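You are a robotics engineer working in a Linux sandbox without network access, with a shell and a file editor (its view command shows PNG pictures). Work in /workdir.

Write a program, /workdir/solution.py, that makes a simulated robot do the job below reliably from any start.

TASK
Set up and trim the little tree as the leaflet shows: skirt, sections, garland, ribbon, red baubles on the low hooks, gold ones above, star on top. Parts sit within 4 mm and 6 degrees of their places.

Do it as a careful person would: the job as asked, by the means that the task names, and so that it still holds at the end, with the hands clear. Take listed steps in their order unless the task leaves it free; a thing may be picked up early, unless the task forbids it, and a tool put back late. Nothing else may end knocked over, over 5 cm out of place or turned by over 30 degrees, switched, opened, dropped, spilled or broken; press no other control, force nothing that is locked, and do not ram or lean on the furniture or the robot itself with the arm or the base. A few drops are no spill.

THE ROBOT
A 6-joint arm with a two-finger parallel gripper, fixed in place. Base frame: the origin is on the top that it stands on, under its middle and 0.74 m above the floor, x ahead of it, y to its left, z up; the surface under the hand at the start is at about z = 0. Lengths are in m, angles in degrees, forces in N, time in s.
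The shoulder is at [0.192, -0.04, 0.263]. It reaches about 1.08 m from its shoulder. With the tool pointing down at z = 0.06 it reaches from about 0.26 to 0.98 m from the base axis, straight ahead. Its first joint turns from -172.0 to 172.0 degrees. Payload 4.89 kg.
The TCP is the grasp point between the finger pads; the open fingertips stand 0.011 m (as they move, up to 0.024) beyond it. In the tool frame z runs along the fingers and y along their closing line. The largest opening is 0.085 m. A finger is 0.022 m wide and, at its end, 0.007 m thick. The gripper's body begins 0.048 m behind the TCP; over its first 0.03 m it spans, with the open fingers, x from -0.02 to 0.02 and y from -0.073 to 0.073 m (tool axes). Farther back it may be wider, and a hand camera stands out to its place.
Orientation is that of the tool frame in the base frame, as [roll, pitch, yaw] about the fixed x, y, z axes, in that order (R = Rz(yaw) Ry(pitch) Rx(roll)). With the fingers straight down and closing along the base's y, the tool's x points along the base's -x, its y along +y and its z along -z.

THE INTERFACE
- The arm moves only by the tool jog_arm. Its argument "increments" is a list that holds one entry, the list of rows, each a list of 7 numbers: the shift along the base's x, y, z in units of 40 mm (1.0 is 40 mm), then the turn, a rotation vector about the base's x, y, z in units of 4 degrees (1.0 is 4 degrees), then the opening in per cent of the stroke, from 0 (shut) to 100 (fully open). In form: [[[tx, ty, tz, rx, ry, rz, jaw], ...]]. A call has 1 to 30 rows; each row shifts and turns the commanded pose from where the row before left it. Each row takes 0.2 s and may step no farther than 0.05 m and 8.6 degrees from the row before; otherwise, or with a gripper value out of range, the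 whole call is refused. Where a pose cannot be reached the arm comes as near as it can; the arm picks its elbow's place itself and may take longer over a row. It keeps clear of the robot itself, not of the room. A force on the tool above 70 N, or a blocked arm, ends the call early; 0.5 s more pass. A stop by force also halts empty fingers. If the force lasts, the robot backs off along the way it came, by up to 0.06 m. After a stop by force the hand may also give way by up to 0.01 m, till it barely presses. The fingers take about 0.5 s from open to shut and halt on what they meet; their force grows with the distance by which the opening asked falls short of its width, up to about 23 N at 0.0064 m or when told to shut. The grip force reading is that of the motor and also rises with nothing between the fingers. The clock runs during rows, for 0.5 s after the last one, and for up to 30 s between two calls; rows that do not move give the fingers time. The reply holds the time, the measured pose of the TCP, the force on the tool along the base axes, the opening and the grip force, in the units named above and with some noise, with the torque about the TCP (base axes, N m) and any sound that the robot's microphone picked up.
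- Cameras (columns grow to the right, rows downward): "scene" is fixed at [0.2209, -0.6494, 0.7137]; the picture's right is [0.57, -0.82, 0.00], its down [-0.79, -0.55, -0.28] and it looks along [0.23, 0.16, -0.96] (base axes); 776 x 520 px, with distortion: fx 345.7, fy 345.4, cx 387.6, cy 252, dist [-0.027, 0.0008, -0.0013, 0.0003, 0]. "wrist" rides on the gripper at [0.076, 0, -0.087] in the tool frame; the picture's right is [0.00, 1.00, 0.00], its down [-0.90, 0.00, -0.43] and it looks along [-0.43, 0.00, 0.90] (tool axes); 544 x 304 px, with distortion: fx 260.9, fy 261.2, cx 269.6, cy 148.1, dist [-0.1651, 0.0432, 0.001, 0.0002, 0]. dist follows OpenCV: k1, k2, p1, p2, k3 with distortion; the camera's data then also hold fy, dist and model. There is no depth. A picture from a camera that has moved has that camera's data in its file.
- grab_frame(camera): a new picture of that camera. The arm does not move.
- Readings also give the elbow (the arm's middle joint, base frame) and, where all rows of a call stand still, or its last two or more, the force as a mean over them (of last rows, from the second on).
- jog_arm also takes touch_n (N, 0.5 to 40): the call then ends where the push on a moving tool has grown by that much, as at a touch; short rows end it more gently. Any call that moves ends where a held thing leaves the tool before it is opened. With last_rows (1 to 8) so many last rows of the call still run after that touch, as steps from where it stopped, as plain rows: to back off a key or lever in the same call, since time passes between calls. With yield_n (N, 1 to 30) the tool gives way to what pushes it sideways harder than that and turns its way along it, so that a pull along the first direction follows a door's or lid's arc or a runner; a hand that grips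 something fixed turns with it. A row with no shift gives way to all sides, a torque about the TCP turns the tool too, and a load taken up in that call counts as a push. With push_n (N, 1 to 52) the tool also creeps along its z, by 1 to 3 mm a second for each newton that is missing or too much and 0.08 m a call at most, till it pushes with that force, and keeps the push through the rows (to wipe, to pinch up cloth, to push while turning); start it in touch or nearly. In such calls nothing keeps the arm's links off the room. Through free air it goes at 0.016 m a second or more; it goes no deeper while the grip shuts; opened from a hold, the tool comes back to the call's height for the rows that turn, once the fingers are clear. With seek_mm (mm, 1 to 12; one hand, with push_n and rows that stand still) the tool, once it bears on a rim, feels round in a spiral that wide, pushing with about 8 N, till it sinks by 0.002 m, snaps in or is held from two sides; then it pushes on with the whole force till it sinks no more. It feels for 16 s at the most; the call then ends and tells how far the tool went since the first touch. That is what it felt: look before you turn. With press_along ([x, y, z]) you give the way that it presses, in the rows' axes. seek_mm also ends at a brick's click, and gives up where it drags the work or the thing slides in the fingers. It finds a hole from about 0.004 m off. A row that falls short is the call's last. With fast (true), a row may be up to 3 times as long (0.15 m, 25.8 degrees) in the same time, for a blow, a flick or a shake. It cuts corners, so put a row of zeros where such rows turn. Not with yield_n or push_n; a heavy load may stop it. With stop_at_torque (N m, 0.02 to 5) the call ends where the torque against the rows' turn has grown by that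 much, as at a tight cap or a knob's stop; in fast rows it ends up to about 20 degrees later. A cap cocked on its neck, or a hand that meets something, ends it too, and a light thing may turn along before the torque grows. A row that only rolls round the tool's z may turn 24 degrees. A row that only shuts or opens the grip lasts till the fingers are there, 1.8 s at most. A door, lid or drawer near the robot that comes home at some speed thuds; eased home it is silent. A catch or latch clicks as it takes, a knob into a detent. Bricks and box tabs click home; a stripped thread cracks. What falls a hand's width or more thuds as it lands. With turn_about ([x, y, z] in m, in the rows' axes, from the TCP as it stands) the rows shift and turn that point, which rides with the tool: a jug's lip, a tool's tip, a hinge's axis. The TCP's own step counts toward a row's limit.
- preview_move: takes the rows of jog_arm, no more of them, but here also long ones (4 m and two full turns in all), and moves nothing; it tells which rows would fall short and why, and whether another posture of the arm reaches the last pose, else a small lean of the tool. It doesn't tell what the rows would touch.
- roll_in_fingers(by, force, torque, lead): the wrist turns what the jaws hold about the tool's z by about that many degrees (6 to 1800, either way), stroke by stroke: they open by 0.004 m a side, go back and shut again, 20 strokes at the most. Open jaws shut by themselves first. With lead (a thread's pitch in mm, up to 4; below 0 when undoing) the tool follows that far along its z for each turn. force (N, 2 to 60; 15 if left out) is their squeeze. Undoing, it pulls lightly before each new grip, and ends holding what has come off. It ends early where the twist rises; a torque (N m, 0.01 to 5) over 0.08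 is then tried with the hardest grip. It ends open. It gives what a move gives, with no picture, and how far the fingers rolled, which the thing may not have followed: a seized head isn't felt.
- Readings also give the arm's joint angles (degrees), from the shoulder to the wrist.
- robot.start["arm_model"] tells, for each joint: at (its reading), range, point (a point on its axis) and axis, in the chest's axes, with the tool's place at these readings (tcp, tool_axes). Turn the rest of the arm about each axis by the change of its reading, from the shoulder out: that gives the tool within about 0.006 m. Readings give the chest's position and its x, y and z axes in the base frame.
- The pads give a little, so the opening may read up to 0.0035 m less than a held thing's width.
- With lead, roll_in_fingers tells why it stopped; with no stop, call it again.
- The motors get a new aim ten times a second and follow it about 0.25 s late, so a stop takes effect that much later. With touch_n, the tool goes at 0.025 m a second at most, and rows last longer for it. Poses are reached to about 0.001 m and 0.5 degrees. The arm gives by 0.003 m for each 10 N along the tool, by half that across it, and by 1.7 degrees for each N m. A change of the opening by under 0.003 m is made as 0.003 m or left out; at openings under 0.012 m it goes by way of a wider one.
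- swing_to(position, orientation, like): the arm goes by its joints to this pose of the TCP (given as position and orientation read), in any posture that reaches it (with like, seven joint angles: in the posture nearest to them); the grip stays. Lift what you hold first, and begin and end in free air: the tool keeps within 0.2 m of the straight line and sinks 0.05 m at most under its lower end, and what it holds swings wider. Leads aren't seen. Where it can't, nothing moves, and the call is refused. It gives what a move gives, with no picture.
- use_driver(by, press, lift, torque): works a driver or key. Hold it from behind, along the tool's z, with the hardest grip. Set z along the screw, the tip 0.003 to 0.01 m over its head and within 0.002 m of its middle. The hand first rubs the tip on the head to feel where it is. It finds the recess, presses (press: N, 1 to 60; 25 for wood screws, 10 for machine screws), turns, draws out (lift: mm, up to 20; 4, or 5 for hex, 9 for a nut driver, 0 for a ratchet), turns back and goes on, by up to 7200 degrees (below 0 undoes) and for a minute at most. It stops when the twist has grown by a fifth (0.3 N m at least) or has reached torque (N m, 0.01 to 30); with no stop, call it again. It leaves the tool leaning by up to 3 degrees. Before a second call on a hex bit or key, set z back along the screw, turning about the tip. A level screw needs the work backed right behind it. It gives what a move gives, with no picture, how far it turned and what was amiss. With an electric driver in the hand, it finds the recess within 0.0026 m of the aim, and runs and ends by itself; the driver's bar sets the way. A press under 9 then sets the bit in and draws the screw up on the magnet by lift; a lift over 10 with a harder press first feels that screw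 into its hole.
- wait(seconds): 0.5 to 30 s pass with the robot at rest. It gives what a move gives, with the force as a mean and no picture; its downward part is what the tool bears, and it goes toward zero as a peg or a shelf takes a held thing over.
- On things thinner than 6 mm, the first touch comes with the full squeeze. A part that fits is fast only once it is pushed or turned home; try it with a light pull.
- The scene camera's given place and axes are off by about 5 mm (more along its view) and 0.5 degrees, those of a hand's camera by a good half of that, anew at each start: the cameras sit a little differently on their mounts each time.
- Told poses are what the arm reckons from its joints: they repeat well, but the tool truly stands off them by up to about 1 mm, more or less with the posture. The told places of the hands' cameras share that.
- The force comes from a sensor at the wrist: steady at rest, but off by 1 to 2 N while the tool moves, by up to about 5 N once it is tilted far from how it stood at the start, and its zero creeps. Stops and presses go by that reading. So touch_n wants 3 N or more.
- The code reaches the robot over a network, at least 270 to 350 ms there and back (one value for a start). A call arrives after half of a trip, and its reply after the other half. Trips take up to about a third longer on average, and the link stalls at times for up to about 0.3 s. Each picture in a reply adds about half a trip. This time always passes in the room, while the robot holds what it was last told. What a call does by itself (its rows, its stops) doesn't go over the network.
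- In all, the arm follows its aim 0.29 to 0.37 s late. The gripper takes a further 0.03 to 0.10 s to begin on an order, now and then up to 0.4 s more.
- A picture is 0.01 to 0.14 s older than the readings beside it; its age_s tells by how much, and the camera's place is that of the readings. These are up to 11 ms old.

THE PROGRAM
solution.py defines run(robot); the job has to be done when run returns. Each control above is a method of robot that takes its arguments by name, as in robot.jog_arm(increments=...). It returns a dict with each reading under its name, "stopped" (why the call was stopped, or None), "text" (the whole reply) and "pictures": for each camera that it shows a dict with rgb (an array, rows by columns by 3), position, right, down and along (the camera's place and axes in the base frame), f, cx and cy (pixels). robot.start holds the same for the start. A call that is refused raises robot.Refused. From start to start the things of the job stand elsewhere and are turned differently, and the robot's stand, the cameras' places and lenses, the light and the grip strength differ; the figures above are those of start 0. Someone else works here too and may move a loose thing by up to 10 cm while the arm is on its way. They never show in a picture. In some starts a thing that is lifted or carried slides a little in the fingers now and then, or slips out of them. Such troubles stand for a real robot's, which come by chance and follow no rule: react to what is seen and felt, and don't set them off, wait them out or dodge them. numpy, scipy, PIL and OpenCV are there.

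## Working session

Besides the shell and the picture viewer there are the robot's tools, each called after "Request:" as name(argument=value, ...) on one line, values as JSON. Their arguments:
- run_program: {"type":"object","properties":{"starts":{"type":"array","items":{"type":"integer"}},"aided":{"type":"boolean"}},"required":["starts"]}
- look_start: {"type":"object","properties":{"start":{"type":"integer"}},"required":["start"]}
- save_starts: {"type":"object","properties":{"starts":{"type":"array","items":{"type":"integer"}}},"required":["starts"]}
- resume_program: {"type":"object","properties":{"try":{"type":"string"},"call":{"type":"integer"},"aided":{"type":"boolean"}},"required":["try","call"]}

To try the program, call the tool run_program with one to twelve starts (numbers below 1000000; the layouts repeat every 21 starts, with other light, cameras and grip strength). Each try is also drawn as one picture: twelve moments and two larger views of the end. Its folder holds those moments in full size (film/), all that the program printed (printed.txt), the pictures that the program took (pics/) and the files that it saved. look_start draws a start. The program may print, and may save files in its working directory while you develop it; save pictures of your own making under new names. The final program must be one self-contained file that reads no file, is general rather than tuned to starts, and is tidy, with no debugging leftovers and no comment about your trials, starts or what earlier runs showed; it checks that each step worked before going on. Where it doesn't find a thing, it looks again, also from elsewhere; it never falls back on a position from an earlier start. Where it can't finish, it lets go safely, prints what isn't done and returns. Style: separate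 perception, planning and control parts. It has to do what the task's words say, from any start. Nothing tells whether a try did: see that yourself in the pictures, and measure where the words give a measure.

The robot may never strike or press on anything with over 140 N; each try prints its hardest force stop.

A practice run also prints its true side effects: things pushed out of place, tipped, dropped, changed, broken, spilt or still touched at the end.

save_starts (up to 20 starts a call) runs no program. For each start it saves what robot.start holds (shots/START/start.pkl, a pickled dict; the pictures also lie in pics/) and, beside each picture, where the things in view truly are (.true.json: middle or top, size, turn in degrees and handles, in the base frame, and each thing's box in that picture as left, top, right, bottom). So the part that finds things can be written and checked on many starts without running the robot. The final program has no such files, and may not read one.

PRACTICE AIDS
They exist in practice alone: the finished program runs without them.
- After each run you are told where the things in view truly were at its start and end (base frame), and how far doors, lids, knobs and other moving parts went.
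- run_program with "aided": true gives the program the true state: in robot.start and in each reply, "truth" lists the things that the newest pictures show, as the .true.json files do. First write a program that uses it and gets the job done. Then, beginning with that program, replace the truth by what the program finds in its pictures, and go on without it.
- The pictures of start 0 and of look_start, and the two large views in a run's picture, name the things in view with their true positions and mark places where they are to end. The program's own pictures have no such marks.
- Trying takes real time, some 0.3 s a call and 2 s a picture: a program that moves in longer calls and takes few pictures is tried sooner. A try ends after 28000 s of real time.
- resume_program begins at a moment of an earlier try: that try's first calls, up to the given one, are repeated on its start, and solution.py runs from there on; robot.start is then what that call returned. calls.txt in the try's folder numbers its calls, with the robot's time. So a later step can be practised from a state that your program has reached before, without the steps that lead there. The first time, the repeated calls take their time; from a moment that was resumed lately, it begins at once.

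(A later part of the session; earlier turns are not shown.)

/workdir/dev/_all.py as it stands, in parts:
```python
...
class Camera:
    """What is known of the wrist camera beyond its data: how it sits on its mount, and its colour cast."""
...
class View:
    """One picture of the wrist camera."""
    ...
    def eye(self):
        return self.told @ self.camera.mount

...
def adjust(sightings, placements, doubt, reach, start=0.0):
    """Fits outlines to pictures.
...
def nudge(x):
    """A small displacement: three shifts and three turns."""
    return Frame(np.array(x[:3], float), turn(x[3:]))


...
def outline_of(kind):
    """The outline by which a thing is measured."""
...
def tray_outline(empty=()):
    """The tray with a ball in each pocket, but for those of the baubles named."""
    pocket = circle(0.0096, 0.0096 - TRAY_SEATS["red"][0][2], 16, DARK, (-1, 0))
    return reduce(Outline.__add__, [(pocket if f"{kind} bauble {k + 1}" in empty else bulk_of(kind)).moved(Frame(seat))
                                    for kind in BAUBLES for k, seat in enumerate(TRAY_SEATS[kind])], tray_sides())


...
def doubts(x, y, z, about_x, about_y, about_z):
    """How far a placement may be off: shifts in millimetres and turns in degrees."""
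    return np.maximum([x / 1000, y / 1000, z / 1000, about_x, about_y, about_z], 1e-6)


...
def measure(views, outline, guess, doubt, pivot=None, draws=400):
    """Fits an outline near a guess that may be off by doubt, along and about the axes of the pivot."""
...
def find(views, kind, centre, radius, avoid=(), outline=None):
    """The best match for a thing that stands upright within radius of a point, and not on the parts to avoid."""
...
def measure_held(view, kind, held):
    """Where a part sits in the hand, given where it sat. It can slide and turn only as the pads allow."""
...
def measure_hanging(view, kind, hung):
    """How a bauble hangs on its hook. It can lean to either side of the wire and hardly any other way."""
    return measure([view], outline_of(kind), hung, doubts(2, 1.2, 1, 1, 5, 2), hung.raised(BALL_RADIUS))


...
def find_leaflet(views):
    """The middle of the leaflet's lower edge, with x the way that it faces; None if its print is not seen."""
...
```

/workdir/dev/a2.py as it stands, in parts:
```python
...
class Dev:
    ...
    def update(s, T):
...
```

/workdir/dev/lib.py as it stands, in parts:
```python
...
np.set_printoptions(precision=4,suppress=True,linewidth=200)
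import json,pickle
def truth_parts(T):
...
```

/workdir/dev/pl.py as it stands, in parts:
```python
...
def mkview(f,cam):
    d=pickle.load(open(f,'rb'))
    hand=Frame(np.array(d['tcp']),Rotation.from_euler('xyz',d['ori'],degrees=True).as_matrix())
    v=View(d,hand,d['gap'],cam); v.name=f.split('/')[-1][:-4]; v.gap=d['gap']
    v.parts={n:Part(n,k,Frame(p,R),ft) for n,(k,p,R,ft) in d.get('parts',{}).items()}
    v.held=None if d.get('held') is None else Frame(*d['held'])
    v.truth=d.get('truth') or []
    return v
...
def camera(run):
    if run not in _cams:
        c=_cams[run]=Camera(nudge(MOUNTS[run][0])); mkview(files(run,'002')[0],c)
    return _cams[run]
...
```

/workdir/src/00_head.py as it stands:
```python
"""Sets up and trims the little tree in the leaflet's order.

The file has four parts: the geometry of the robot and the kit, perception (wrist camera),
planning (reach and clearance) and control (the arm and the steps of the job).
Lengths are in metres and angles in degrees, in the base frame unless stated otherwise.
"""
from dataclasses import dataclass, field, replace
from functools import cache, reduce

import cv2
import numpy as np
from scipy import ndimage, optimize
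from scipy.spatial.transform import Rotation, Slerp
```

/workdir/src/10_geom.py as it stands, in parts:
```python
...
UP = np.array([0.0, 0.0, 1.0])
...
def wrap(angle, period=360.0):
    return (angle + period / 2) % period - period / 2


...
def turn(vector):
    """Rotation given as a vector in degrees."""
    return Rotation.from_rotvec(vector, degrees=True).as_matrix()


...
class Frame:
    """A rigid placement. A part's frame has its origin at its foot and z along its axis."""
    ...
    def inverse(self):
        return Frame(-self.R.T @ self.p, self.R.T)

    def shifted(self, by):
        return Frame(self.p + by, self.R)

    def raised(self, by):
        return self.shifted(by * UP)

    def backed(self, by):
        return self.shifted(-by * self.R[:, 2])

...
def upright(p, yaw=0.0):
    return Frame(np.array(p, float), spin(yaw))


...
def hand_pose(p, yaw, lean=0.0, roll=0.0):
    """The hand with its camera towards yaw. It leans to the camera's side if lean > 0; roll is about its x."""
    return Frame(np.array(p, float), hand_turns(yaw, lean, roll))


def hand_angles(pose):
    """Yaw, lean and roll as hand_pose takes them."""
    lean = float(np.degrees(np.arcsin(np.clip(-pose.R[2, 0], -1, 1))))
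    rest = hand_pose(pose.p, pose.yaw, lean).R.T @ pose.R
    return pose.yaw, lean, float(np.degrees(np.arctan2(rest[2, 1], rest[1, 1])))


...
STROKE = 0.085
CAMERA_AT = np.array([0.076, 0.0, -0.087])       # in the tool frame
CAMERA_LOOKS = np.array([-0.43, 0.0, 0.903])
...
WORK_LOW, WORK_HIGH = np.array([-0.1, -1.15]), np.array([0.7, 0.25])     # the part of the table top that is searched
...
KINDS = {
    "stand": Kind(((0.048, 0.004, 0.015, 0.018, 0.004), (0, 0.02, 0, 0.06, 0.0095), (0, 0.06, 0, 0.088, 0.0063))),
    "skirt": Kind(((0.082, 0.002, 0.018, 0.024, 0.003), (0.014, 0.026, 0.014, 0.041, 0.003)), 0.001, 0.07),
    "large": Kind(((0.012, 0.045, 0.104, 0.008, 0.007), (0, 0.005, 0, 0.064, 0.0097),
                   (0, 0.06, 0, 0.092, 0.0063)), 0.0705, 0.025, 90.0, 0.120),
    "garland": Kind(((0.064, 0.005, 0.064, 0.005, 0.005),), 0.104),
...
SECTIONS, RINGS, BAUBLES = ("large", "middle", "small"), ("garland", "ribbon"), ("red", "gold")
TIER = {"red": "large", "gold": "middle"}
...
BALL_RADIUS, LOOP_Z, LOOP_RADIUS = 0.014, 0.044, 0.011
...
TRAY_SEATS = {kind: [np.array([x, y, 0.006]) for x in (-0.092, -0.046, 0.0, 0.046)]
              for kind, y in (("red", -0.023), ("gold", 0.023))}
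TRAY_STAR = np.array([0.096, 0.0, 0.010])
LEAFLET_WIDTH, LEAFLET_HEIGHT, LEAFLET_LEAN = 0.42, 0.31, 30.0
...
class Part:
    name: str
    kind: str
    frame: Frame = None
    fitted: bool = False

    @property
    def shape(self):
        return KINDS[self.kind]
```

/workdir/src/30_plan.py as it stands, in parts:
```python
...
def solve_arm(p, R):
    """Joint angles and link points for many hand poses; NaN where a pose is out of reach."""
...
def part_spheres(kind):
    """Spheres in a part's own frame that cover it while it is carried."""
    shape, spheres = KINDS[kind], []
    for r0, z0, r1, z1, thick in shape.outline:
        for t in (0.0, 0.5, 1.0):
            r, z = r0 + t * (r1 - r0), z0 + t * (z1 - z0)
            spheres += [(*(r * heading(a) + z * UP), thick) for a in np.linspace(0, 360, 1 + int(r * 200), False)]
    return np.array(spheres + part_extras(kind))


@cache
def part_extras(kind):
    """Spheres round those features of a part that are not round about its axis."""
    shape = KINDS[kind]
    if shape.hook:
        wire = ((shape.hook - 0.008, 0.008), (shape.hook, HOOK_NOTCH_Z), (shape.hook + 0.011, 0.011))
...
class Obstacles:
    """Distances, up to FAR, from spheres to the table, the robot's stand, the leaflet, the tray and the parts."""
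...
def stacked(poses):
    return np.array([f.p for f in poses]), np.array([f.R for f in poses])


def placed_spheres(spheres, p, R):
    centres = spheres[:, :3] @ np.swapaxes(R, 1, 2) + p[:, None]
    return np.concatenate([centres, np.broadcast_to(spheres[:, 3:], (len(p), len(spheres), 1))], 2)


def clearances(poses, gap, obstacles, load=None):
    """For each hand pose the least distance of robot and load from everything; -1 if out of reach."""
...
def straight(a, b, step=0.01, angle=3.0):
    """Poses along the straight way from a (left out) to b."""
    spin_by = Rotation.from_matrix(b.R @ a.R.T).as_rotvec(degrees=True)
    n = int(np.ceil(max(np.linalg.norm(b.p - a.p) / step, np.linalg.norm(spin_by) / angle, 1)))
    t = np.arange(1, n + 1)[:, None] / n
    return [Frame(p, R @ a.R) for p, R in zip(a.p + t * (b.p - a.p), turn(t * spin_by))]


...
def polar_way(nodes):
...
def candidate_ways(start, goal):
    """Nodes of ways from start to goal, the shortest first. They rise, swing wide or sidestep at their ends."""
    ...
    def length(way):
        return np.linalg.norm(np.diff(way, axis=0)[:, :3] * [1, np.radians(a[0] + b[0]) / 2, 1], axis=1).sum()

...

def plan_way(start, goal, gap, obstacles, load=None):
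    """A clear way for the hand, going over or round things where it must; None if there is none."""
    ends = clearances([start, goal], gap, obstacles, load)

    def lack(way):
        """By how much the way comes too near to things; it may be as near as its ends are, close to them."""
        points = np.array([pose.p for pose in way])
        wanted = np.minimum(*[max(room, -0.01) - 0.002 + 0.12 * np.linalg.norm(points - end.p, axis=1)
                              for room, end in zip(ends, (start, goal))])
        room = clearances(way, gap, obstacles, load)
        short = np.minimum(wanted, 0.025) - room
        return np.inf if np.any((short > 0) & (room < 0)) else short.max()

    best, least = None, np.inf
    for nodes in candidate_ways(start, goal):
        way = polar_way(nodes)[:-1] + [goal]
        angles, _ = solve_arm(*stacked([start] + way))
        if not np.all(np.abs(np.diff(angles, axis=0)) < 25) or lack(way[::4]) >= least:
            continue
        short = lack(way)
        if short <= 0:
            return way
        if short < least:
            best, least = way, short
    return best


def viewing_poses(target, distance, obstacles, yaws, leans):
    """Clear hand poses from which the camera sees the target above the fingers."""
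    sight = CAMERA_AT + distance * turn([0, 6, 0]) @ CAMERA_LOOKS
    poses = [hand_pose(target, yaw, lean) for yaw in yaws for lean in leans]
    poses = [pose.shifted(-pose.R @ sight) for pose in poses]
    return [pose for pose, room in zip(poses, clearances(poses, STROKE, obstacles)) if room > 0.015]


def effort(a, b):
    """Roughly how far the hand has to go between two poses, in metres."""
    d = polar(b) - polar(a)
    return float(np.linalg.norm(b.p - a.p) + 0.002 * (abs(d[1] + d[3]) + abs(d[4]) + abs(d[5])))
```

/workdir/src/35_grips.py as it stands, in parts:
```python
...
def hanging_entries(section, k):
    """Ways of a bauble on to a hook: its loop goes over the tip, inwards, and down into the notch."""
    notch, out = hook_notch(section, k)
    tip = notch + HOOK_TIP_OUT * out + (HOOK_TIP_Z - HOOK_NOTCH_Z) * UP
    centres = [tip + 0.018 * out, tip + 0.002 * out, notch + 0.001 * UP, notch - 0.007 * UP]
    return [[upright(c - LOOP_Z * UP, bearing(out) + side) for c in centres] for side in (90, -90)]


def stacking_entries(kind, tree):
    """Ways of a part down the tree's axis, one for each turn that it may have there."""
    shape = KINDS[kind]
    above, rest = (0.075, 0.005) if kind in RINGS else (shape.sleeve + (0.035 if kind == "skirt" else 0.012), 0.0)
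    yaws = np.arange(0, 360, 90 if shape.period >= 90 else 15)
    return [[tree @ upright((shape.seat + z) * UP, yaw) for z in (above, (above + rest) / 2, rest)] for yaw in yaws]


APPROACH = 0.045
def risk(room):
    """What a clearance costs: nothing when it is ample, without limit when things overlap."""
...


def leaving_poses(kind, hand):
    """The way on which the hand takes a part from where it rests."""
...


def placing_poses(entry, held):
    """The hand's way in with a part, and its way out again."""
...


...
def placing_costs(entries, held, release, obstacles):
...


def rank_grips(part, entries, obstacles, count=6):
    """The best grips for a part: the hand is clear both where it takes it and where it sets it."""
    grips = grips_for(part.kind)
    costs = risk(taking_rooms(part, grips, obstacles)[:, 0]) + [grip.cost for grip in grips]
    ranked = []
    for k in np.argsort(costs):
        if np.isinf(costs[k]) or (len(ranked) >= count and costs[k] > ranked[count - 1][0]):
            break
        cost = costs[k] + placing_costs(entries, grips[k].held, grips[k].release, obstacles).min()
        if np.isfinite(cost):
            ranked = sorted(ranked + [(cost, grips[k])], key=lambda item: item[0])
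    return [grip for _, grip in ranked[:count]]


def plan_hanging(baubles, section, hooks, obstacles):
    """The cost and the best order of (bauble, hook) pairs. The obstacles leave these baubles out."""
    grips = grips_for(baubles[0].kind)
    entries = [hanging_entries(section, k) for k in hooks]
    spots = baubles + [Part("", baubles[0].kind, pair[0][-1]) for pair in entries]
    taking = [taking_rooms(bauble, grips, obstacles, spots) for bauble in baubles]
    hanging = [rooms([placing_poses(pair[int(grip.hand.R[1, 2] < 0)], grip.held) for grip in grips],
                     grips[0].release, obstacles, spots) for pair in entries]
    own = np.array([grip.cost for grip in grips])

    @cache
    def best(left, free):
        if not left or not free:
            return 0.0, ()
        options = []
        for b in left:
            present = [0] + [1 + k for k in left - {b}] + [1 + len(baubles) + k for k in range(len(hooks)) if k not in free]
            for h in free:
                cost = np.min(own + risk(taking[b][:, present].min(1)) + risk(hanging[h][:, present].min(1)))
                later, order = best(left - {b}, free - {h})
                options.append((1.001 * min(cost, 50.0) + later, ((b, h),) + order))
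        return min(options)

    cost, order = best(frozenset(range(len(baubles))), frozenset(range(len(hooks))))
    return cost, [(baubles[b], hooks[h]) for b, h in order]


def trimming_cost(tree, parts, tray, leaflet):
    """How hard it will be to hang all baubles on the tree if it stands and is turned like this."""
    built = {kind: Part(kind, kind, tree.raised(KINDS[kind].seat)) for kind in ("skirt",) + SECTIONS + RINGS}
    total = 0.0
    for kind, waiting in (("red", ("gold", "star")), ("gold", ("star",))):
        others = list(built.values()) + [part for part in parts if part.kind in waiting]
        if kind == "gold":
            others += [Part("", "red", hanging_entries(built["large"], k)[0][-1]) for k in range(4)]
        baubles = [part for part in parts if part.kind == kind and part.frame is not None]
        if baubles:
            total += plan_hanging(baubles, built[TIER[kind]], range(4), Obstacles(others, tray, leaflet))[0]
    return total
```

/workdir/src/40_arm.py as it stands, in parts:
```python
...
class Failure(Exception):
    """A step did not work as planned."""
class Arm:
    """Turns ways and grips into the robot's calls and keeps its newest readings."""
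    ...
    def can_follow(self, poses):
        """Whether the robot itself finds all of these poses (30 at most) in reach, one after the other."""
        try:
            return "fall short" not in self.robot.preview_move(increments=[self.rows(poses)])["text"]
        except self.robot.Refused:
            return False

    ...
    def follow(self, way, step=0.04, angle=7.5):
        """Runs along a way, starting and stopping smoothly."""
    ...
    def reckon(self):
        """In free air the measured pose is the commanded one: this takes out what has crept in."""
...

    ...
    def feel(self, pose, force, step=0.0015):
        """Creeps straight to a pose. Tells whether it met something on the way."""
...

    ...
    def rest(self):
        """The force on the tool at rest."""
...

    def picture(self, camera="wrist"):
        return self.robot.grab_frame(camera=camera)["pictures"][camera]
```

View /workdir/view/a.png

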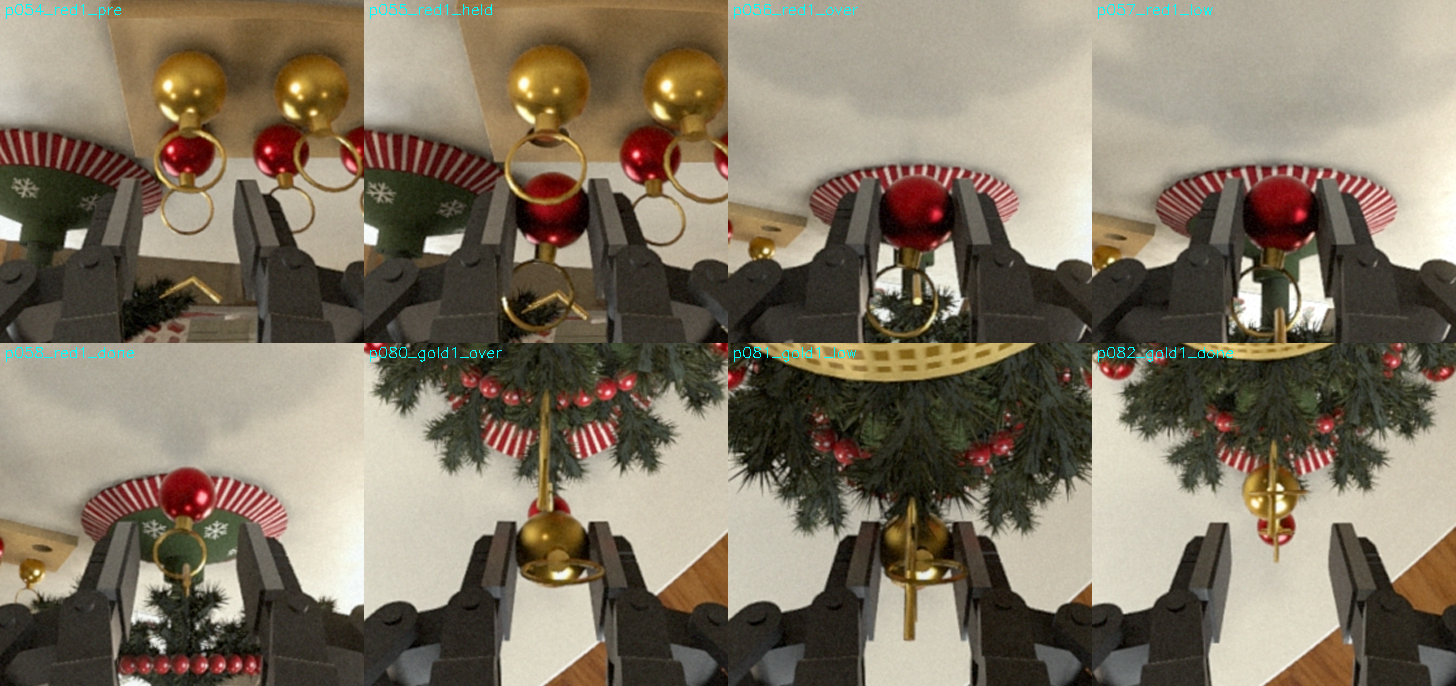

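```bash
cd /workdir && python3 - <<'EOF'
s=open('src/10_geom.py').read()
s=s.replace('''    frame: Frame = None
    fitted: bool = False
''','''    frame: Frame = None        # None while it is not known where it is
    seat: Frame = None         # its place in the tray's frame, while it is there
    hook: int = None           # the hook that it hangs on
    fitted: bool = False
''')
open('src/10_geom.py','w').write(s)

s=open('src/30_plan.py').read()
old=s[s.index('def plan_way('):s.index('def viewing_poses(')]
new='''def clear_ways(start, goal, gap, obstacles, load=None):
    """Clear ways for the hand that go over or round things where they must: the roomy ones first, by length."""
    ends = clearances([start, goal], gap, obstacles, load)
    if ends[1] <= -1:
        return

    def lack(way):
        """By how much the way comes too near to things; it may be as near as its ends are, close to them."""
        points = np.array([pose.p for pose in way])
        wanted = np.minimum(*[max(room, -0.01) - 0.002 + 0.12 * np.linalg.norm(points - end.p, axis=1)
                              for room, end in zip(ends, (start, goal))])
        room = clearances(way, gap, obstacles, load)
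        short = np.minimum(wanted, 0.025) - room
        return np.inf if np.any((short > 0) & (room < 0)) else short.max()

    narrow, least = [], np.inf
    for nodes in candidate_ways(start, goal):
        way = polar_way(nodes)[:-1] + [goal]
        angles, _ = solve_arm(*stacked([start] + way))
        if not np.all(np.abs(np.diff(angles, axis=0)) < 25) or lack(way[::4]) >= least:
            continue
        short = lack(way)
        if short <= 0:
            yield way
        elif short < least:
            narrow, least = [way] + narrow, short
    yield from narrow


'''
s=s.replace(old,new)
s=s.replace('''def viewing_poses(target, distance, obstacles, yaws, leans):
    """Clear hand poses from which the camera sees the target above the fingers."""
    sight = CAMERA_AT + distance * turn([0, 6, 0]) @ CAMERA_LOOKS
    poses = [hand_pose(target, yaw, lean) for yaw in yaws for lean in leans]
    poses = [pose.shifted(-pose.R @ sight) for pose in poses]
    return [pose for pose, room in zip(poses, clearances(poses, STROKE, obstacles)) if room > 0.015]
''','''def viewing_poses(target, distance, yaw, lean, obstacles, keep_yaw):
    """Clear hand poses from which the camera sees the target above the fingers, those nearest to yaw and lean first."""
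    sight = CAMERA_AT + distance * turn([0, 6, 0]) @ CAMERA_LOOKS
    changes = sorted(product(np.arange(-180, 180, 15), np.arange(-40, 41, 10)),
                     key=lambda change: abs(change[0]) * (1 if keep_yaw else 0.1) + 2 * abs(change[1]))
    poses = [hand_pose(target, yaw + a, lean + b) for a, b in changes]
    poses = [pose.shifted(-pose.R @ sight) for pose in poses]
    return [pose for pose, room in zip(poses, clearances(poses, STROKE, obstacles)) if room > 0.015]
''')
s=s.replace('''    return np.array(spheres + part_extras(kind))

''','''    return np.array(spheres + part_extras(kind))


def load_spheres(kind, held):
    """The same in the tool frame, for a part in the hand."""
    return placed_spheres(part_spheres(kind), *stacked([held]))[0]

''')
open('src/30_plan.py','w').write(s)

s=open('src/00_head.py').read()
s=s.replace('from functools import cache, reduce\n','from functools import cache, reduce\nfrom itertools import islice, product\n')
s=s.replace('from scipy import ndimage, optimize','from scipy import ndimage')
open('src/00_head.py','w').write(s)

s=open('src/35_grips.py').read()
old=s[s.index('    @cache\n    def best(left, free):'):s.index('def trimming_cost')]
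new='''    @cache
    def options(left, free):
        found = []
        for b, h in product(left, free):
            present = [0] + [1 + k for k in left - {b}] + [1 + len(baubles) + k for k in range(len(hooks)) if k not in free]
            cost = np.min(own + risk(taking[b][:, present].min(1)) + risk(hanging[h][:, present].min(1)))
            later = options(left - {b}, free - {h})
            found.append((1.001 * min(cost, 50.0) + (later[0][0] if later else 0), b, h))
        return sorted(found)

    return [(cost, baubles[b], hooks[h]) for cost, b, h in options(frozenset(range(len(baubles))), frozenset(range(len(hooks))))]


'''
s=s.replace(old,new)
s=s.replace('"""The cost and the best order of (bauble, hook) pairs. The obstacles leave these baubles out."""','"""The choices of bauble and hook to go on with, each after the cost of hanging them all.\n\n    The obstacles leave these baubles out.\n    """')
s=s.replace("Obstacles(others, tray, leaflet))[0]\n    return total","Obstacles(others, tray, leaflet))[0][0]\n    return total")
open('src/35_grips.py','w').write(s)

s=open('src/40_arm.py').read()
s=s.replace('''        """Whether the robot itself finds all of these poses (30 at most) in reach, one after the other."""
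        try:
''','''        """Whether the robot itself finds a way through these poses to be in its reach."""
        poses = [poses[k] for k in np.unique(np.linspace(0, len(poses) - 1, 30).round().astype(int))]
        try:
''')
s=s.replace('''    def picture(self, camera="wrist"):
        return self.robot.grab_frame(camera=camera)["pictures"][camera]''','''    def picture(self):
        return self.robot.grab_frame(camera="wrist")["pictures"]["wrist"]''')
open('src/40_arm.py','w').write(s)
EOF
sed -i 's/^import json,pickle/import json,pickle\nfrom scipy import optimize/' dev/lib.py
sed -i 's/v.parts={n:Part(n,k,Frame(p,R),ft)/v.parts={n:Part(n,k,None if p is None else Frame(p,R),fitted=ft)/' dev/pl.py
cat > src/28_scene.py <<'EOF'


LEAST_SHARE = {"stand": 0.55, "skirt": 0.45, "large": 0.15, "middle": 0.15, "small": 0.18, "garland": 0.4,
               "ribbon": 0.2, "tray": 0.25, "red": 0.25, "gold": 0.25, "star": 0.1}


def convincing(fix, kind):
    return fix is not None and fix.hits > 4 and fix.share > LEAST_SHARE[kind]


def calibrate(views, parts):
    """Fits the camera's seat on its mount to round parts that the views show from several sides."""
    pairs = list(product(views, range(len(parts))))

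    def placements(x):
        shifts = x[6:].reshape(-1, 2) @ np.eye(2, 3)
        return [(view.told @ nudge(x[:6])).inverse() @ parts[k].frame.shifted(shifts[k]) for view, k in pairs]

    doubt = np.append(doubts(3, 3, 3, 0.5, 0.5, 0.5), [0.004] * 2 * len(parts))
    x, _ = adjust([(view, outline_of(parts[k].kind)) for view, k in pairs], placements, doubt, 6)
    views[0].camera.mount = nudge(x[:6])


class Scene:
    """Where the things of the job are, as far as the pictures have shown."""

    def __init__(self):
        self.parts = {kind: Part(kind + " section" * (kind in SECTIONS), kind)
                      for kind in ("skirt", "stand") + SECTIONS + RINGS}
        for kind in BAUBLES:
            for k, seat in enumerate(TRAY_SEATS[kind]):
                self.parts[f"{kind} {k + 1}"] = Part(f"{kind} bauble {k + 1}", kind, seat=Frame(seat))
        self.parts["star"] = Part("star", "star", seat=Frame(TRAY_STAR))
        self.tray = self.leaflet = None

    def of_kind(self, *kinds):
        return [part for part in self.parts.values() if part.kind in kinds]

    def others(self, part):
        return [other for other in self.parts.values() if other is not part and other.frame is not None]

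    def spot(self, part, views, centre, radius):
        """Seeks a part on the table. Tells whether it was found."""
        fix = find(views, part.kind, centre * [1, 1, 0], radius, self.others(part))
        if convincing(fix, part.kind):
            part.frame = fix.frame
        return convincing(fix, part.kind)

    def spot_tray(self, views, centre, radius):
        """Seeks the tray, which tells where the parts in it are. Tells whether it was found."""
        outline = tray_outline([part.name for part in self.of_kind(*BAUBLES) if part.seat is None])
        fix = self.tray and measure(views, outline, self.tray, doubts(3, 3, 0, 0, 0, 2))
        if not convincing(fix, "tray"):
            fix = find(views, "tray", centre, radius, outline=outline)
        if convincing(fix, "tray"):
            self.tray = fix.frame
            for part in self.parts.values():
                if part.seat is not None:
                    part.frame = self.tray @ part.seat
        return convincing(fix, "tray")

    def refine(self, part, views):
        """Measures a resting part where it is taken to be. Tells whether it is there."""
        pivot, turning = part.frame, 2 * bool(part.shape.period)
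        if part.kind in BAUBLES:
            pivot, doubt = Frame(part.frame(BALL_RADIUS * UP), part.frame.R), doubts(1, 1, 0.5, 3, 3, 4)
        elif part.kind == "star":
            doubt = doubts(0.7, 0.7, 0, 0, 0, 2)
        elif part.fitted:
            doubt = doubts(3, 3, 1, 4, 4, 0) if part.kind in RINGS else doubts(1.5, 1.5, 1, 1, 1, turning)
        else:
            doubt = doubts(2, 2, 0, 0, 0, turning)
        fix = measure(views, outline_of(part.kind), part.frame, doubt, pivot)
        if convincing(fix, part.kind):
            part.frame = fix.frame
        return convincing(fix, part.kind)
EOF
cat > src/50_job.py <<'EOF'


class Worker:
    """Moves the hand among the things of the scene, looks at them, and takes and carries them."""
    FROM_ABOVE = -20.0         # the hand's lean at which the camera looks straight down

    def __init__(self, robot):
        self.arm = Arm(robot)
        self.scene = Scene()
        self.camera = Camera()
        self.ground = 0.0      # nothing is planned below this height
        self.carried = self.held = None

    def obstacles(self, *without):
        parts = [part for part in self.scene.parts.values() if part is not self.carried and part not in without]
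        return Obstacles(parts, self.scene.tray, self.scene.leaflet, self.ground)

    def check_hold(self):
        """Raises a failure if the carried part has left the fingers."""
        part = self.carried
        if part and self.arm.gap < 0.002:
            part.frame = upright((self.arm.pose @ self.held).p * [1, 1, 0])
            self.carried = None
            raise Failure(f"the {part.name} slipped out of the fingers")

    def go(self, way, step=0.04, angle=7.5):
        """Runs along a way through free air, and checks that the hand and its load have arrived."""
        arm = self.arm
        arrived = arm.follow(way, step, angle)
        if arrived and np.linalg.norm(arm.pose.p - way[-1].p) > 0.0012:
            arm.rest()
        arm.reckon()
        self.check_hold()
        if not arrived or np.linalg.norm(arm.pose.p - way[-1].p) > 0.003:
            raise Failure("the hand was held up on its way")

    def way_to(self, goal, then=()):
        """A clear way that the robot agrees to, with the poses that are to follow it; None if there is none."""
        load = self.carried and load_spheres(self.carried.kind, self.held)
        gap = self.arm.gap if self.carried else max(self.arm.gap, self.arm.opening)
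        ways = clear_ways(self.arm.pose, goal, gap, self.obstacles(), load)
        return next((way for way in islice(ways, 5) if self.arm.can_follow(way + list(then))), None)

    def travel(self, goal):
        way = self.way_to(goal)
        if way is None:
            raise Failure("there is no clear way")
        self.go(way)

    def look(self):
        return View(self.arm.picture(), self.arm.pose, self.arm.gap, self.camera)

    def look_at(self, target, distance, yaw=None, lean=FROM_ABOVE):
        poses = viewing_poses(np.array(target), distance, self.arm.pose.yaw if yaw is None else yaw, lean,
                              self.obstacles(), yaw is not None)
        way = next(filter(None, map(self.way_to, poses[:12:2])), None)
        if way is None:
            raise Failure("there is no place to look from")
        self.go(way)
        return self.look()

    def withdraw(self):
        """Takes the hand a little away from whatever it is near."""
        pose = self.arm.pose
        self.arm.reckon()
        ways = [straight(pose, end, 0.005) for end in (pose.backed(0.04), pose.raised(0.04), pose.backed(0.03).raised(0.02))]
        load = self.carried and load_spheres(self.carried.kind, self.held)
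        best = max(ways, key=lambda way: np.minimum(clearances(way, self.arm.gap, self.obstacles(), load), 0.01).sum())
        self.arm.feel(best[-1], 10, 0.005)
        self.arm.reckon()

    # --- Finding things ---

    def overview(self, yaw, x=0.33):
        return [self.look_at([x, y, 0], 0.48, yaw, -10) for y in (-0.8, -0.45, -0.1)]

    def survey(self):
        """Finds the leaflet and the kit from high up, and calibrates the camera on the stand."""
        scene, middle = self.scene, np.append(WORK_LOW + WORK_HIGH, 0) / 2
        self.go([self.arm.pose.raised(max(0.0, 0.37 - self.arm.pose.p[2]))])
        self.ground = LEAFLET_HEIGHT * np.cos(np.radians(LEAFLET_LEAN)) - 0.02
        views = []
        for yaw, x in ((180, 0.33), (90, 0.25), (-90, 0.4)):
            views += self.overview(yaw, x)
            for part in scene.parts.values():
                if part.frame is None and part.seat is None:
                    scene.spot(part, views[-3:], middle, 0.75)
            if scene.tray is None:
                scene.spot_tray(views[-3:], middle, 0.75)
            if all(part.frame is not None for part in scene.parts.values()):
                break
        for sideways in ((-0.55, -0.75), (-0.9, -0.7, -0.5), (-0.6, -0.4, -0.2)):
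            scene.leaflet = scene.leaflet or find_leaflet([self.look_at([0.05, y, 0.08], 0.5, 0, 15) for y in sideways])
        stand = scene.parts["stand"]
        if scene.leaflet is None or stand.frame is None:
            raise Failure("the leaflet or the stand is not to be seen")
        self.ground = 0.0
        close = [self.look_at(stand.frame.p, 0.25, yaw, 0) for yaw in (0, 90, 180, -120)]
        calibrate(views + close, [stand])
        for part in scene.parts.values():
            if part.frame is not None and part.seat is None:
                scene.refine(part, views + close * (part is stand))
        scene.spot_tray(views, middle, 0.75)

    def locate(self, part):
        """Measures a loose part from above. Where it is no longer in its place, it is sought further afield."""
        scene = self.scene
        for _ in range(4):
            if part.frame is not None:
                before = scene.tray.p if part.seat else part.frame.p
                views = [self.look_at(before, 0.26 if part.seat else 0.18 + 1.3 * part.shape.radius)]
                found = scene.spot_tray(views, before, 0.13) if part.seat else scene.spot(part, views, before, 0.13)
                if found and np.linalg.norm((scene.tray if part.seat else part.frame).p - before) < 0.02:
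                    return
                if found:
                    continue
            self.search(part)
        raise Failure(f"the {part.name} is not to be found")

    def search(self, part):
        scene, middle = self.scene, np.append(WORK_LOW + WORK_HIGH, 0) / 2
        spot = scene.spot_tray if part.seat else lambda *where: scene.spot(part, *where)
        if part.frame is not None and spot([self.look_at(part.frame.p, 0.45)], part.frame.p, 0.25):
            return
        if not any(spot(self.overview(yaw), middle, 0.75) for yaw in (180, 90)):
            raise Failure(f"the {part.name} is not to be found")

    # --- Handling things ---

    def choose_grip(self, part, entries):
        """A grip with which the part can be taken, carried and set in its place, and the way to it."""
        obstacles = self.obstacles(part)
        for grip in rank_grips(part, entries, obstacles, 8):
            hand = part.frame @ grip.hand
            leaving = leaving_poses(part.kind, hand)
            entry = best_entry(entries, grip.held, grip.release, obstacles, hand)
            placing = placing_poses(entry, grip.held)
            carrying = next(clear_ways(leaving[-1], placing[0], grip.width, obstacles, load_spheres(part.kind, grip.held)), None)
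            self.arm.opening = grip.opening
            way = carrying and self.way_to(hand.backed(APPROACH), [hand] + leaving)
            if way and self.arm.can_follow(way[::3] + [hand] + leaving + carrying[::3] + placing * 3):
                return grip, way
        raise Failure(f"there is no way to grip the {part.name}")

    def take(self, part, entries):
        """Grips a part, lifts it and measures how it sits in the hand."""
        arm = self.arm
        grip, way = self.choose_grip(part, entries)
        self.go(way)
        if not self.scene.refine(part, [self.look()]):
            raise Failure(f"the {part.name} is not where it was")
        hand = part.frame @ grip.hand
        self.go([hand.backed(0.02)], 0.02, 5)
        if arm.feel(hand, 5):
            raise Failure(f"the hand met something on its way to the {part.name}")
        arm.grip(0)
        if abs(arm.gap - grip.width) > 0.003 or arm.gap < 0.002:
            arm.grip(grip.opening)
            raise Failure(f"the fingers missed the {part.name}")
        self.carried, self.held, part.seat = part, grip.held, None
        self.go(leaving_poses(part.kind, hand), 0.01)
        self.gauge()
        return grip

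    def gauge(self):
        """Measures the carried part in the hand. Returns the picture."""
        view = self.look()
        fix = measure_held(view, self.carried.kind, self.held)
        if convincing(fix, self.carried.kind):
            self.held = fix.frame
        return view

    def bring(self, entries, grip):
        """Carries the part to the start of the best of these entries."""
        entry = best_entry(entries, self.held, grip.release, self.obstacles(), self.arm.pose)
        self.travel(entry[0] @ self.held.inverse())
        self.gauge()
        return entry

    def hand_for(self, frame):
        return frame @ self.held.inverse()

    def let_go(self, opening):
        part, arm = self.carried, self.arm
        self.check_hold()
        part.frame, self.carried = arm.pose @ self.held, None
        arm.grip(opening)
        self.go([arm.aim.backed(APPROACH)], 0.008, 5)


class Job(Worker):
    """The steps of the leaflet."""
    ORDER = ("skirt", "large", "garland", "middle", "ribbon", "small", "red", "gold", "star")

    def __init__(self, robot):
        super().__init__(robot)
        self.tree_yaw = 0.0

    @property
    def tree(self):
        return upright(self.scene.parts["stand"].frame.p * [1, 1, 0], self.tree_yaw)

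    def build(self):
        scene = self.scene
        self.survey()
        self.tree_yaw = min(np.arange(0, 90, 10.0), key=lambda yaw: trimming_cost(
            upright(self.tree.p, yaw), scene.parts.values(), scene.tray, scene.leaflet))
        for kind in self.ORDER:
            troubles = 0
            while not all(part.fitted for part in scene.of_kind(kind)):
                try:
                    self.hang(kind) if kind in BAUBLES else self.stack(scene.parts[kind])
                except Failure as trouble:
                    troubles += 1
                    print(f"Trouble: {trouble}.")
                    if troubles > 3 or self.carried:
                        raise
                    self.withdraw()

    def stack(self, part):
        arm, entries = self.arm, stacking_entries(part.kind, self.tree)
        self.locate(part)
        grip = self.take(part, entries)
        entry = self.bring(entries, grip)
        seated = self.hand_for(entry[-1])
        if part.kind in RINGS:
            self.go([self.hand_for(entry[0]), seated.raised(0.01)], 0.01, 5)
            arm.feel(seated, 4)
        else:
            self.go([self.hand_for(entry[0]), seated.raised(part.shape.sleeve + 0.004)], 0.005, 5)
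            arm.feel(seated.raised(-0.006), 6)
            self.check_hold()
            if arm.pose.p[2] > seated.p[2] + 0.005:
                raise Failure(f"the {part.name} does not slide home")
        self.let_go(grip.release)
        part.frame, part.fitted = self.tree @ upright(part.shape.seat * UP, part.frame.yaw - self.tree_yaw), True
        self.scene.refine(part, [self.look_at(part.frame.p, 0.18 + 1.1 * part.shape.radius)])
        if part.kind == "large":
            self.tree_yaw = part.frame.yaw

    def hang(self, kind):
        scene, section = self.scene, self.scene.parts[TIER[kind]]
        loose = [part for part in scene.of_kind(kind) if not part.fitted]
        free = [k for k in range(4) if k not in [part.hook for part in scene.of_kind(kind)]]
        self.locate(loose[0])
        _, part, hook = plan_hanging(loose, section, free, self.obstacles(*loose))[0]
        entries = hanging_entries(section, hook)
        grip = self.take(part, entries)
        entry = self.bring(entries, grip)
        self.go([self.hand_for(frame) for frame in entry[:3]], 0.004)
        self.look()
        self.go([self.hand_for(entry[3])], 0.004)
        self.let_go(grip.release)
        part.frame, part.hook, part.fitted = entry[-1].raised(-0.001), hook, True
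        measure_hanging(self.look(), kind, part.frame)


def run(robot):
    job = Job(robot)
    try:
        job.build()
    except Failure as trouble:
        print(f"Giving up: {trouble}.")
EOF
python3 - <<'EOF'
s=open('/workdir/src/35_grips.py').read()
s=s.replace('''def rank_grips(''','''def best_entry(entries, held, release, obstacles, hand):
    """The entry that leaves most room and is nearest to the hand."""
    efforts = [0.1 * effort(hand, entry[0] @ held.inverse()) for entry in entries]
    return entries[int(np.argmin(np.minimum(placing_costs(entries, held, release, obstacles), 100) + efforts))]


def rank_grips(''')
open('/workdir/src/35_grips.py','w').write(s)
EOF
cat > dev/x.py <<'EOF'

# ---- dev instrumentation ----
import pickle, sys, time, traceback
_log=open('log.txt','w')
def log(*a): _log.write(' '.join(map(str,a))+'\n'); _log.flush()
_print=print
def print(*a): log('PRINT',*a); _print(*a)
np.set_printoptions(precision=4,suppress=True,linewidth=220)
ZC={'large':0.0465,'middle':0.0435,'small':0.0495,'garland':0.005,'red':0.028,'gold':0.028,'skirt':0.022,'ribbon':0.009,'star':0.039,'stand':0.047}
class D: n=0; job=None; truth=[]; seen={}
def _err(kind,frame):
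    if kind not in ZC or not D.truth: return ''
    c=frame(ZC[kind]*UP); T=sorted([t for t in D.truth if kind in t['name'].split()],key=lambda t:np.linalg.norm(t['centre']-c))
    if not T: return 'unseen'
    t=T[0]; return 'err %.0f %.0f %.0f y%.0f tilt %.0f/%.0f'%(*(1000*(c-t['centre'])),wrap(frame.yaw-t['yaw'],KINDS[kind].period or 1e-9),frame.tilt,t['tilt'])
def _picture(self):
    r=self.robot.grab_frame(camera='wrist'); d=dict(r['pictures']['wrist']); l=self.reading; j=D.job
    st=[f.name for f in traceback.extract_stack() if f.name not in ('_picture','look','look_at','<listcomp>','<genexpr>','<lambda>','wrapped')][-2:]
    D.truth=r.get('truth') or []
    d.update(truth=D.truth,tcp=l['position'],ori=l['orientation'],gap=l['finger_gap'],held=(j.held.p,j.held.R) if j.carried else None,carried=j.carried and j.carried.name,
        mount=(j.camera.mount.p,j.camera.mount.R),white=j.camera.white,tray=j.scene.tray and (j.scene.tray.p,j.scene.tray.R),
        parts={n:(p.kind,p.frame and p.frame.p,p.frame and p.frame.R,p.fitted) for n,p in j.scene.parts.items()})
    D.n+=1; tag=f'p{D.n:03d}_{D.cur}_'+'_'.join(st); pickle.dump(d,open(tag+'.pkl','wb')); log('  #',tag,'t',l['t'],'hand',np.round(self.pose.p,3),np.round(hand_angles(self.pose)))
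    for t in D.truth:
        if 'bauble' in t['name']: continue
        o=D.seen.get(t['name']); c=np.array(t['centre']); D.seen[t['name']]=c
        if o is not None and np.linalg.norm(o-c)>0.003 and D.cur not in t['name']: log('   !! MOVED',t['name'],o,c,t['yaw'],t['tilt'])
    return r['pictures']['wrist']
Arm.picture=_picture; D.cur='survey'
def _wrap(owner,name,after=None,before=None):
    f=owner[name] if isinstance(owner,dict) else getattr(owner,name)
    def wrapped(*a,**k):
        if before: before(*a,**k)
        r=f(*a,**k)
        if after: after(r,*a,**k)
        return r
    if isinstance(owner,dict): owner[name]=wrapped
    else: setattr(owner,name,wrapped)
G=globals()
def _conv(r,fix,kind):
    if fix is None: log('     fix',kind,'None'); return
    key=(id(fix),fix.hits)
    if D.__dict__.get('last')==key: return
    D.last=key; inhand=D.job.carried is not None and D.job.carried.kind==kind
    f=D.job.arm.pose@fix.frame if inhand else fix.frame
    ch=''
    if inhand: d=D.job.held.inverse()@fix.frame; ch='change %s %s'%(np.round(1000*d.p,1),np.round(Rotation.from_matrix(d.R).as_rotvec(degrees=True),1))
    log('     fix',kind,'OK' if r else '!!NO','%.2f/%.0f'%(fix.share,fix.sought),np.round(f.p,4),'yaw %.1f tilt %.1f'%(f.yaw,f.tilt),_err(kind,f),ch)
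_wrap(G,'convincing',_conv)
_wrap(G,'calibrate',lambda r,v,p:log('mount',v[0].camera.mount.p,Rotation.from_matrix(v[0].camera.mount.R).as_rotvec(degrees=True)))
_wrap(G,'find_leaflet',lambda r,v:log('leaflet',r and (r.p,r.yaw)))
_wrap(G,'measure_hanging',lambda r,v,k,h:log('     hanging %.2f'%r.share,np.round(1000*(h.inverse()@r.frame)([0,0,0.014])-[0,0,14],1),'lat %.1f'%np.degrees((h.inverse()@r.frame).R[0,2]),_err(k,r.frame)))
def _cur(name): D.cur=name.split()[0]; log('==',name,'t',D.job.arm.reading['t'],'cpu %.0f'%time.process_time())
_wrap(Job,'stack',before=lambda s,p,*a:_cur(p.name)); _wrap(Job,'hang',before=lambda s,k,*a:_cur(k if isinstance(k,str) else k.name))
_wrap(Worker,'choose_grip',lambda r,s,p,*a:log('   grip',p.name,np.round(hand_angles(r[0].hand)),'world',np.round(hand_angles(p.frame@r[0].hand))))
def _jog(r,s,poses,**o):
    l=s.reading
    if not r or o: log('     jog',o,'t',l['t'],l['position'],'left',np.round(1000*(poses[-1].p-s.pose.p),1),'F',l['wrist_force'],'gap',l['finger_gap'],str(l['stopped'])[:70])
_wrap(Arm,'jog',_jog)
_wrap(Arm,'can_follow',lambda r,s,p: r or log('     !! preview refused',np.round(p[-1].p,3)))
_wrap(Job,'__init__',lambda r,s,robot:setattr(D,'job',s))
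_run=run
def run(robot):
    try: _run(robot)
    except Exception: log(traceback.format_exc()); raise
    finally: log('END t',D.job.arm.reading['t'],'cpu %.0f'%time.process_time())
EOF
dev/mk.sh dev/x.py
```

```text
(no output)
```

Request:
run_program(starts=[1], aided=true)

```text
start 1: the program ran to its end; ended at 763 s after 379 calls; force stops 0; side effects: none; picture: runs/014_start1/film.png
truly, at the start (base frame, m): little tree stand middle [0.313, -0.498, 0.047], turned 68.0 degrees; mini red bauble middle [0.255, -0.326, 0.034], turned 88.0 degrees; mini red bauble middle [0.257, -0.281, 0.034], turned 88.0 degrees; large tree section middle [0.304, -0.911, 0.047], turned 99.0 degrees; mini red bauble middle [0.259, -0.235, 0.034], turned 88.0 degrees; mini red bauble middle [0.26, -0.189, 0.034], turned 88.0 degrees; small tree section middle [0.456, -0.054, 0.05], turned 88.0 degrees; mini gold bauble middle [0.209, -0.325, 0.034], turned 88.0 degrees; mini gold bauble middle [0.211, -0.279, 0.034], turned 88.0 degrees; wired bead garland middle [0.231, -0.659, 0.005], turned 91.0 degrees; mini gold bauble middle [0.213, -0.233, 0.034], turned 88.0 degrees; mini gold bauble middle [0.214, -0.187, 0.034], turned 88.0 degrees; middle tree section middle [0.43, -0.266, 0.044], turned 90.0 degrees; wired ribbon hoop middle [0.293, -0.023, 0.009], turned 82.0 degrees; star topper middle [0.239, -0.138, 0.049], turned 88.0 degrees; little tree skirt middle [0.408, -0.669, 0.022], turned 91.0 degrees
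truly, at the end (base frame, m): mini red bauble middle [0.221, -0.575, 0.051], turned -50.0 degrees; large tree section middle [0.313, -0.498, 0.117], turned 130.0 degrees; mini red bauble middle [0.406, -0.42, 0.051], turned 129.0 degrees; mini red bauble middle [0.391, -0.59, 0.051], turned 38.0 degrees; small tree section middle [0.314, -0.498, 0.262], turned 93.0 degrees; mini gold bauble middle [0.387, -0.436, 0.125], turned 130.0 degrees; mini gold bauble middle [0.251, -0.425, 0.125], turned -140.0 degrees; wired bead garland middle [0.313, -0.497, 0.11], turned -63.0 degrees; mini gold bauble middle [0.374, -0.571, 0.125], turned 40.0 degrees; mini gold bauble middle [0.24, -0.56, 0.125], turned -54.0 degrees; middle tree section middle [0.313, -0.498, 0.188], turned 130.0 degrees; wired ribbon hoop middle [0.314, -0.495, 0.184], turned 145.0 degrees; star topper middle [0.313, -0.498, 0.333], turned 130.0 degrees; little tree skirt middle [0.314, -0.497, 0.023], turned 86.0 degrees
Trouble: the ribbon slipped out of the fingers.
```

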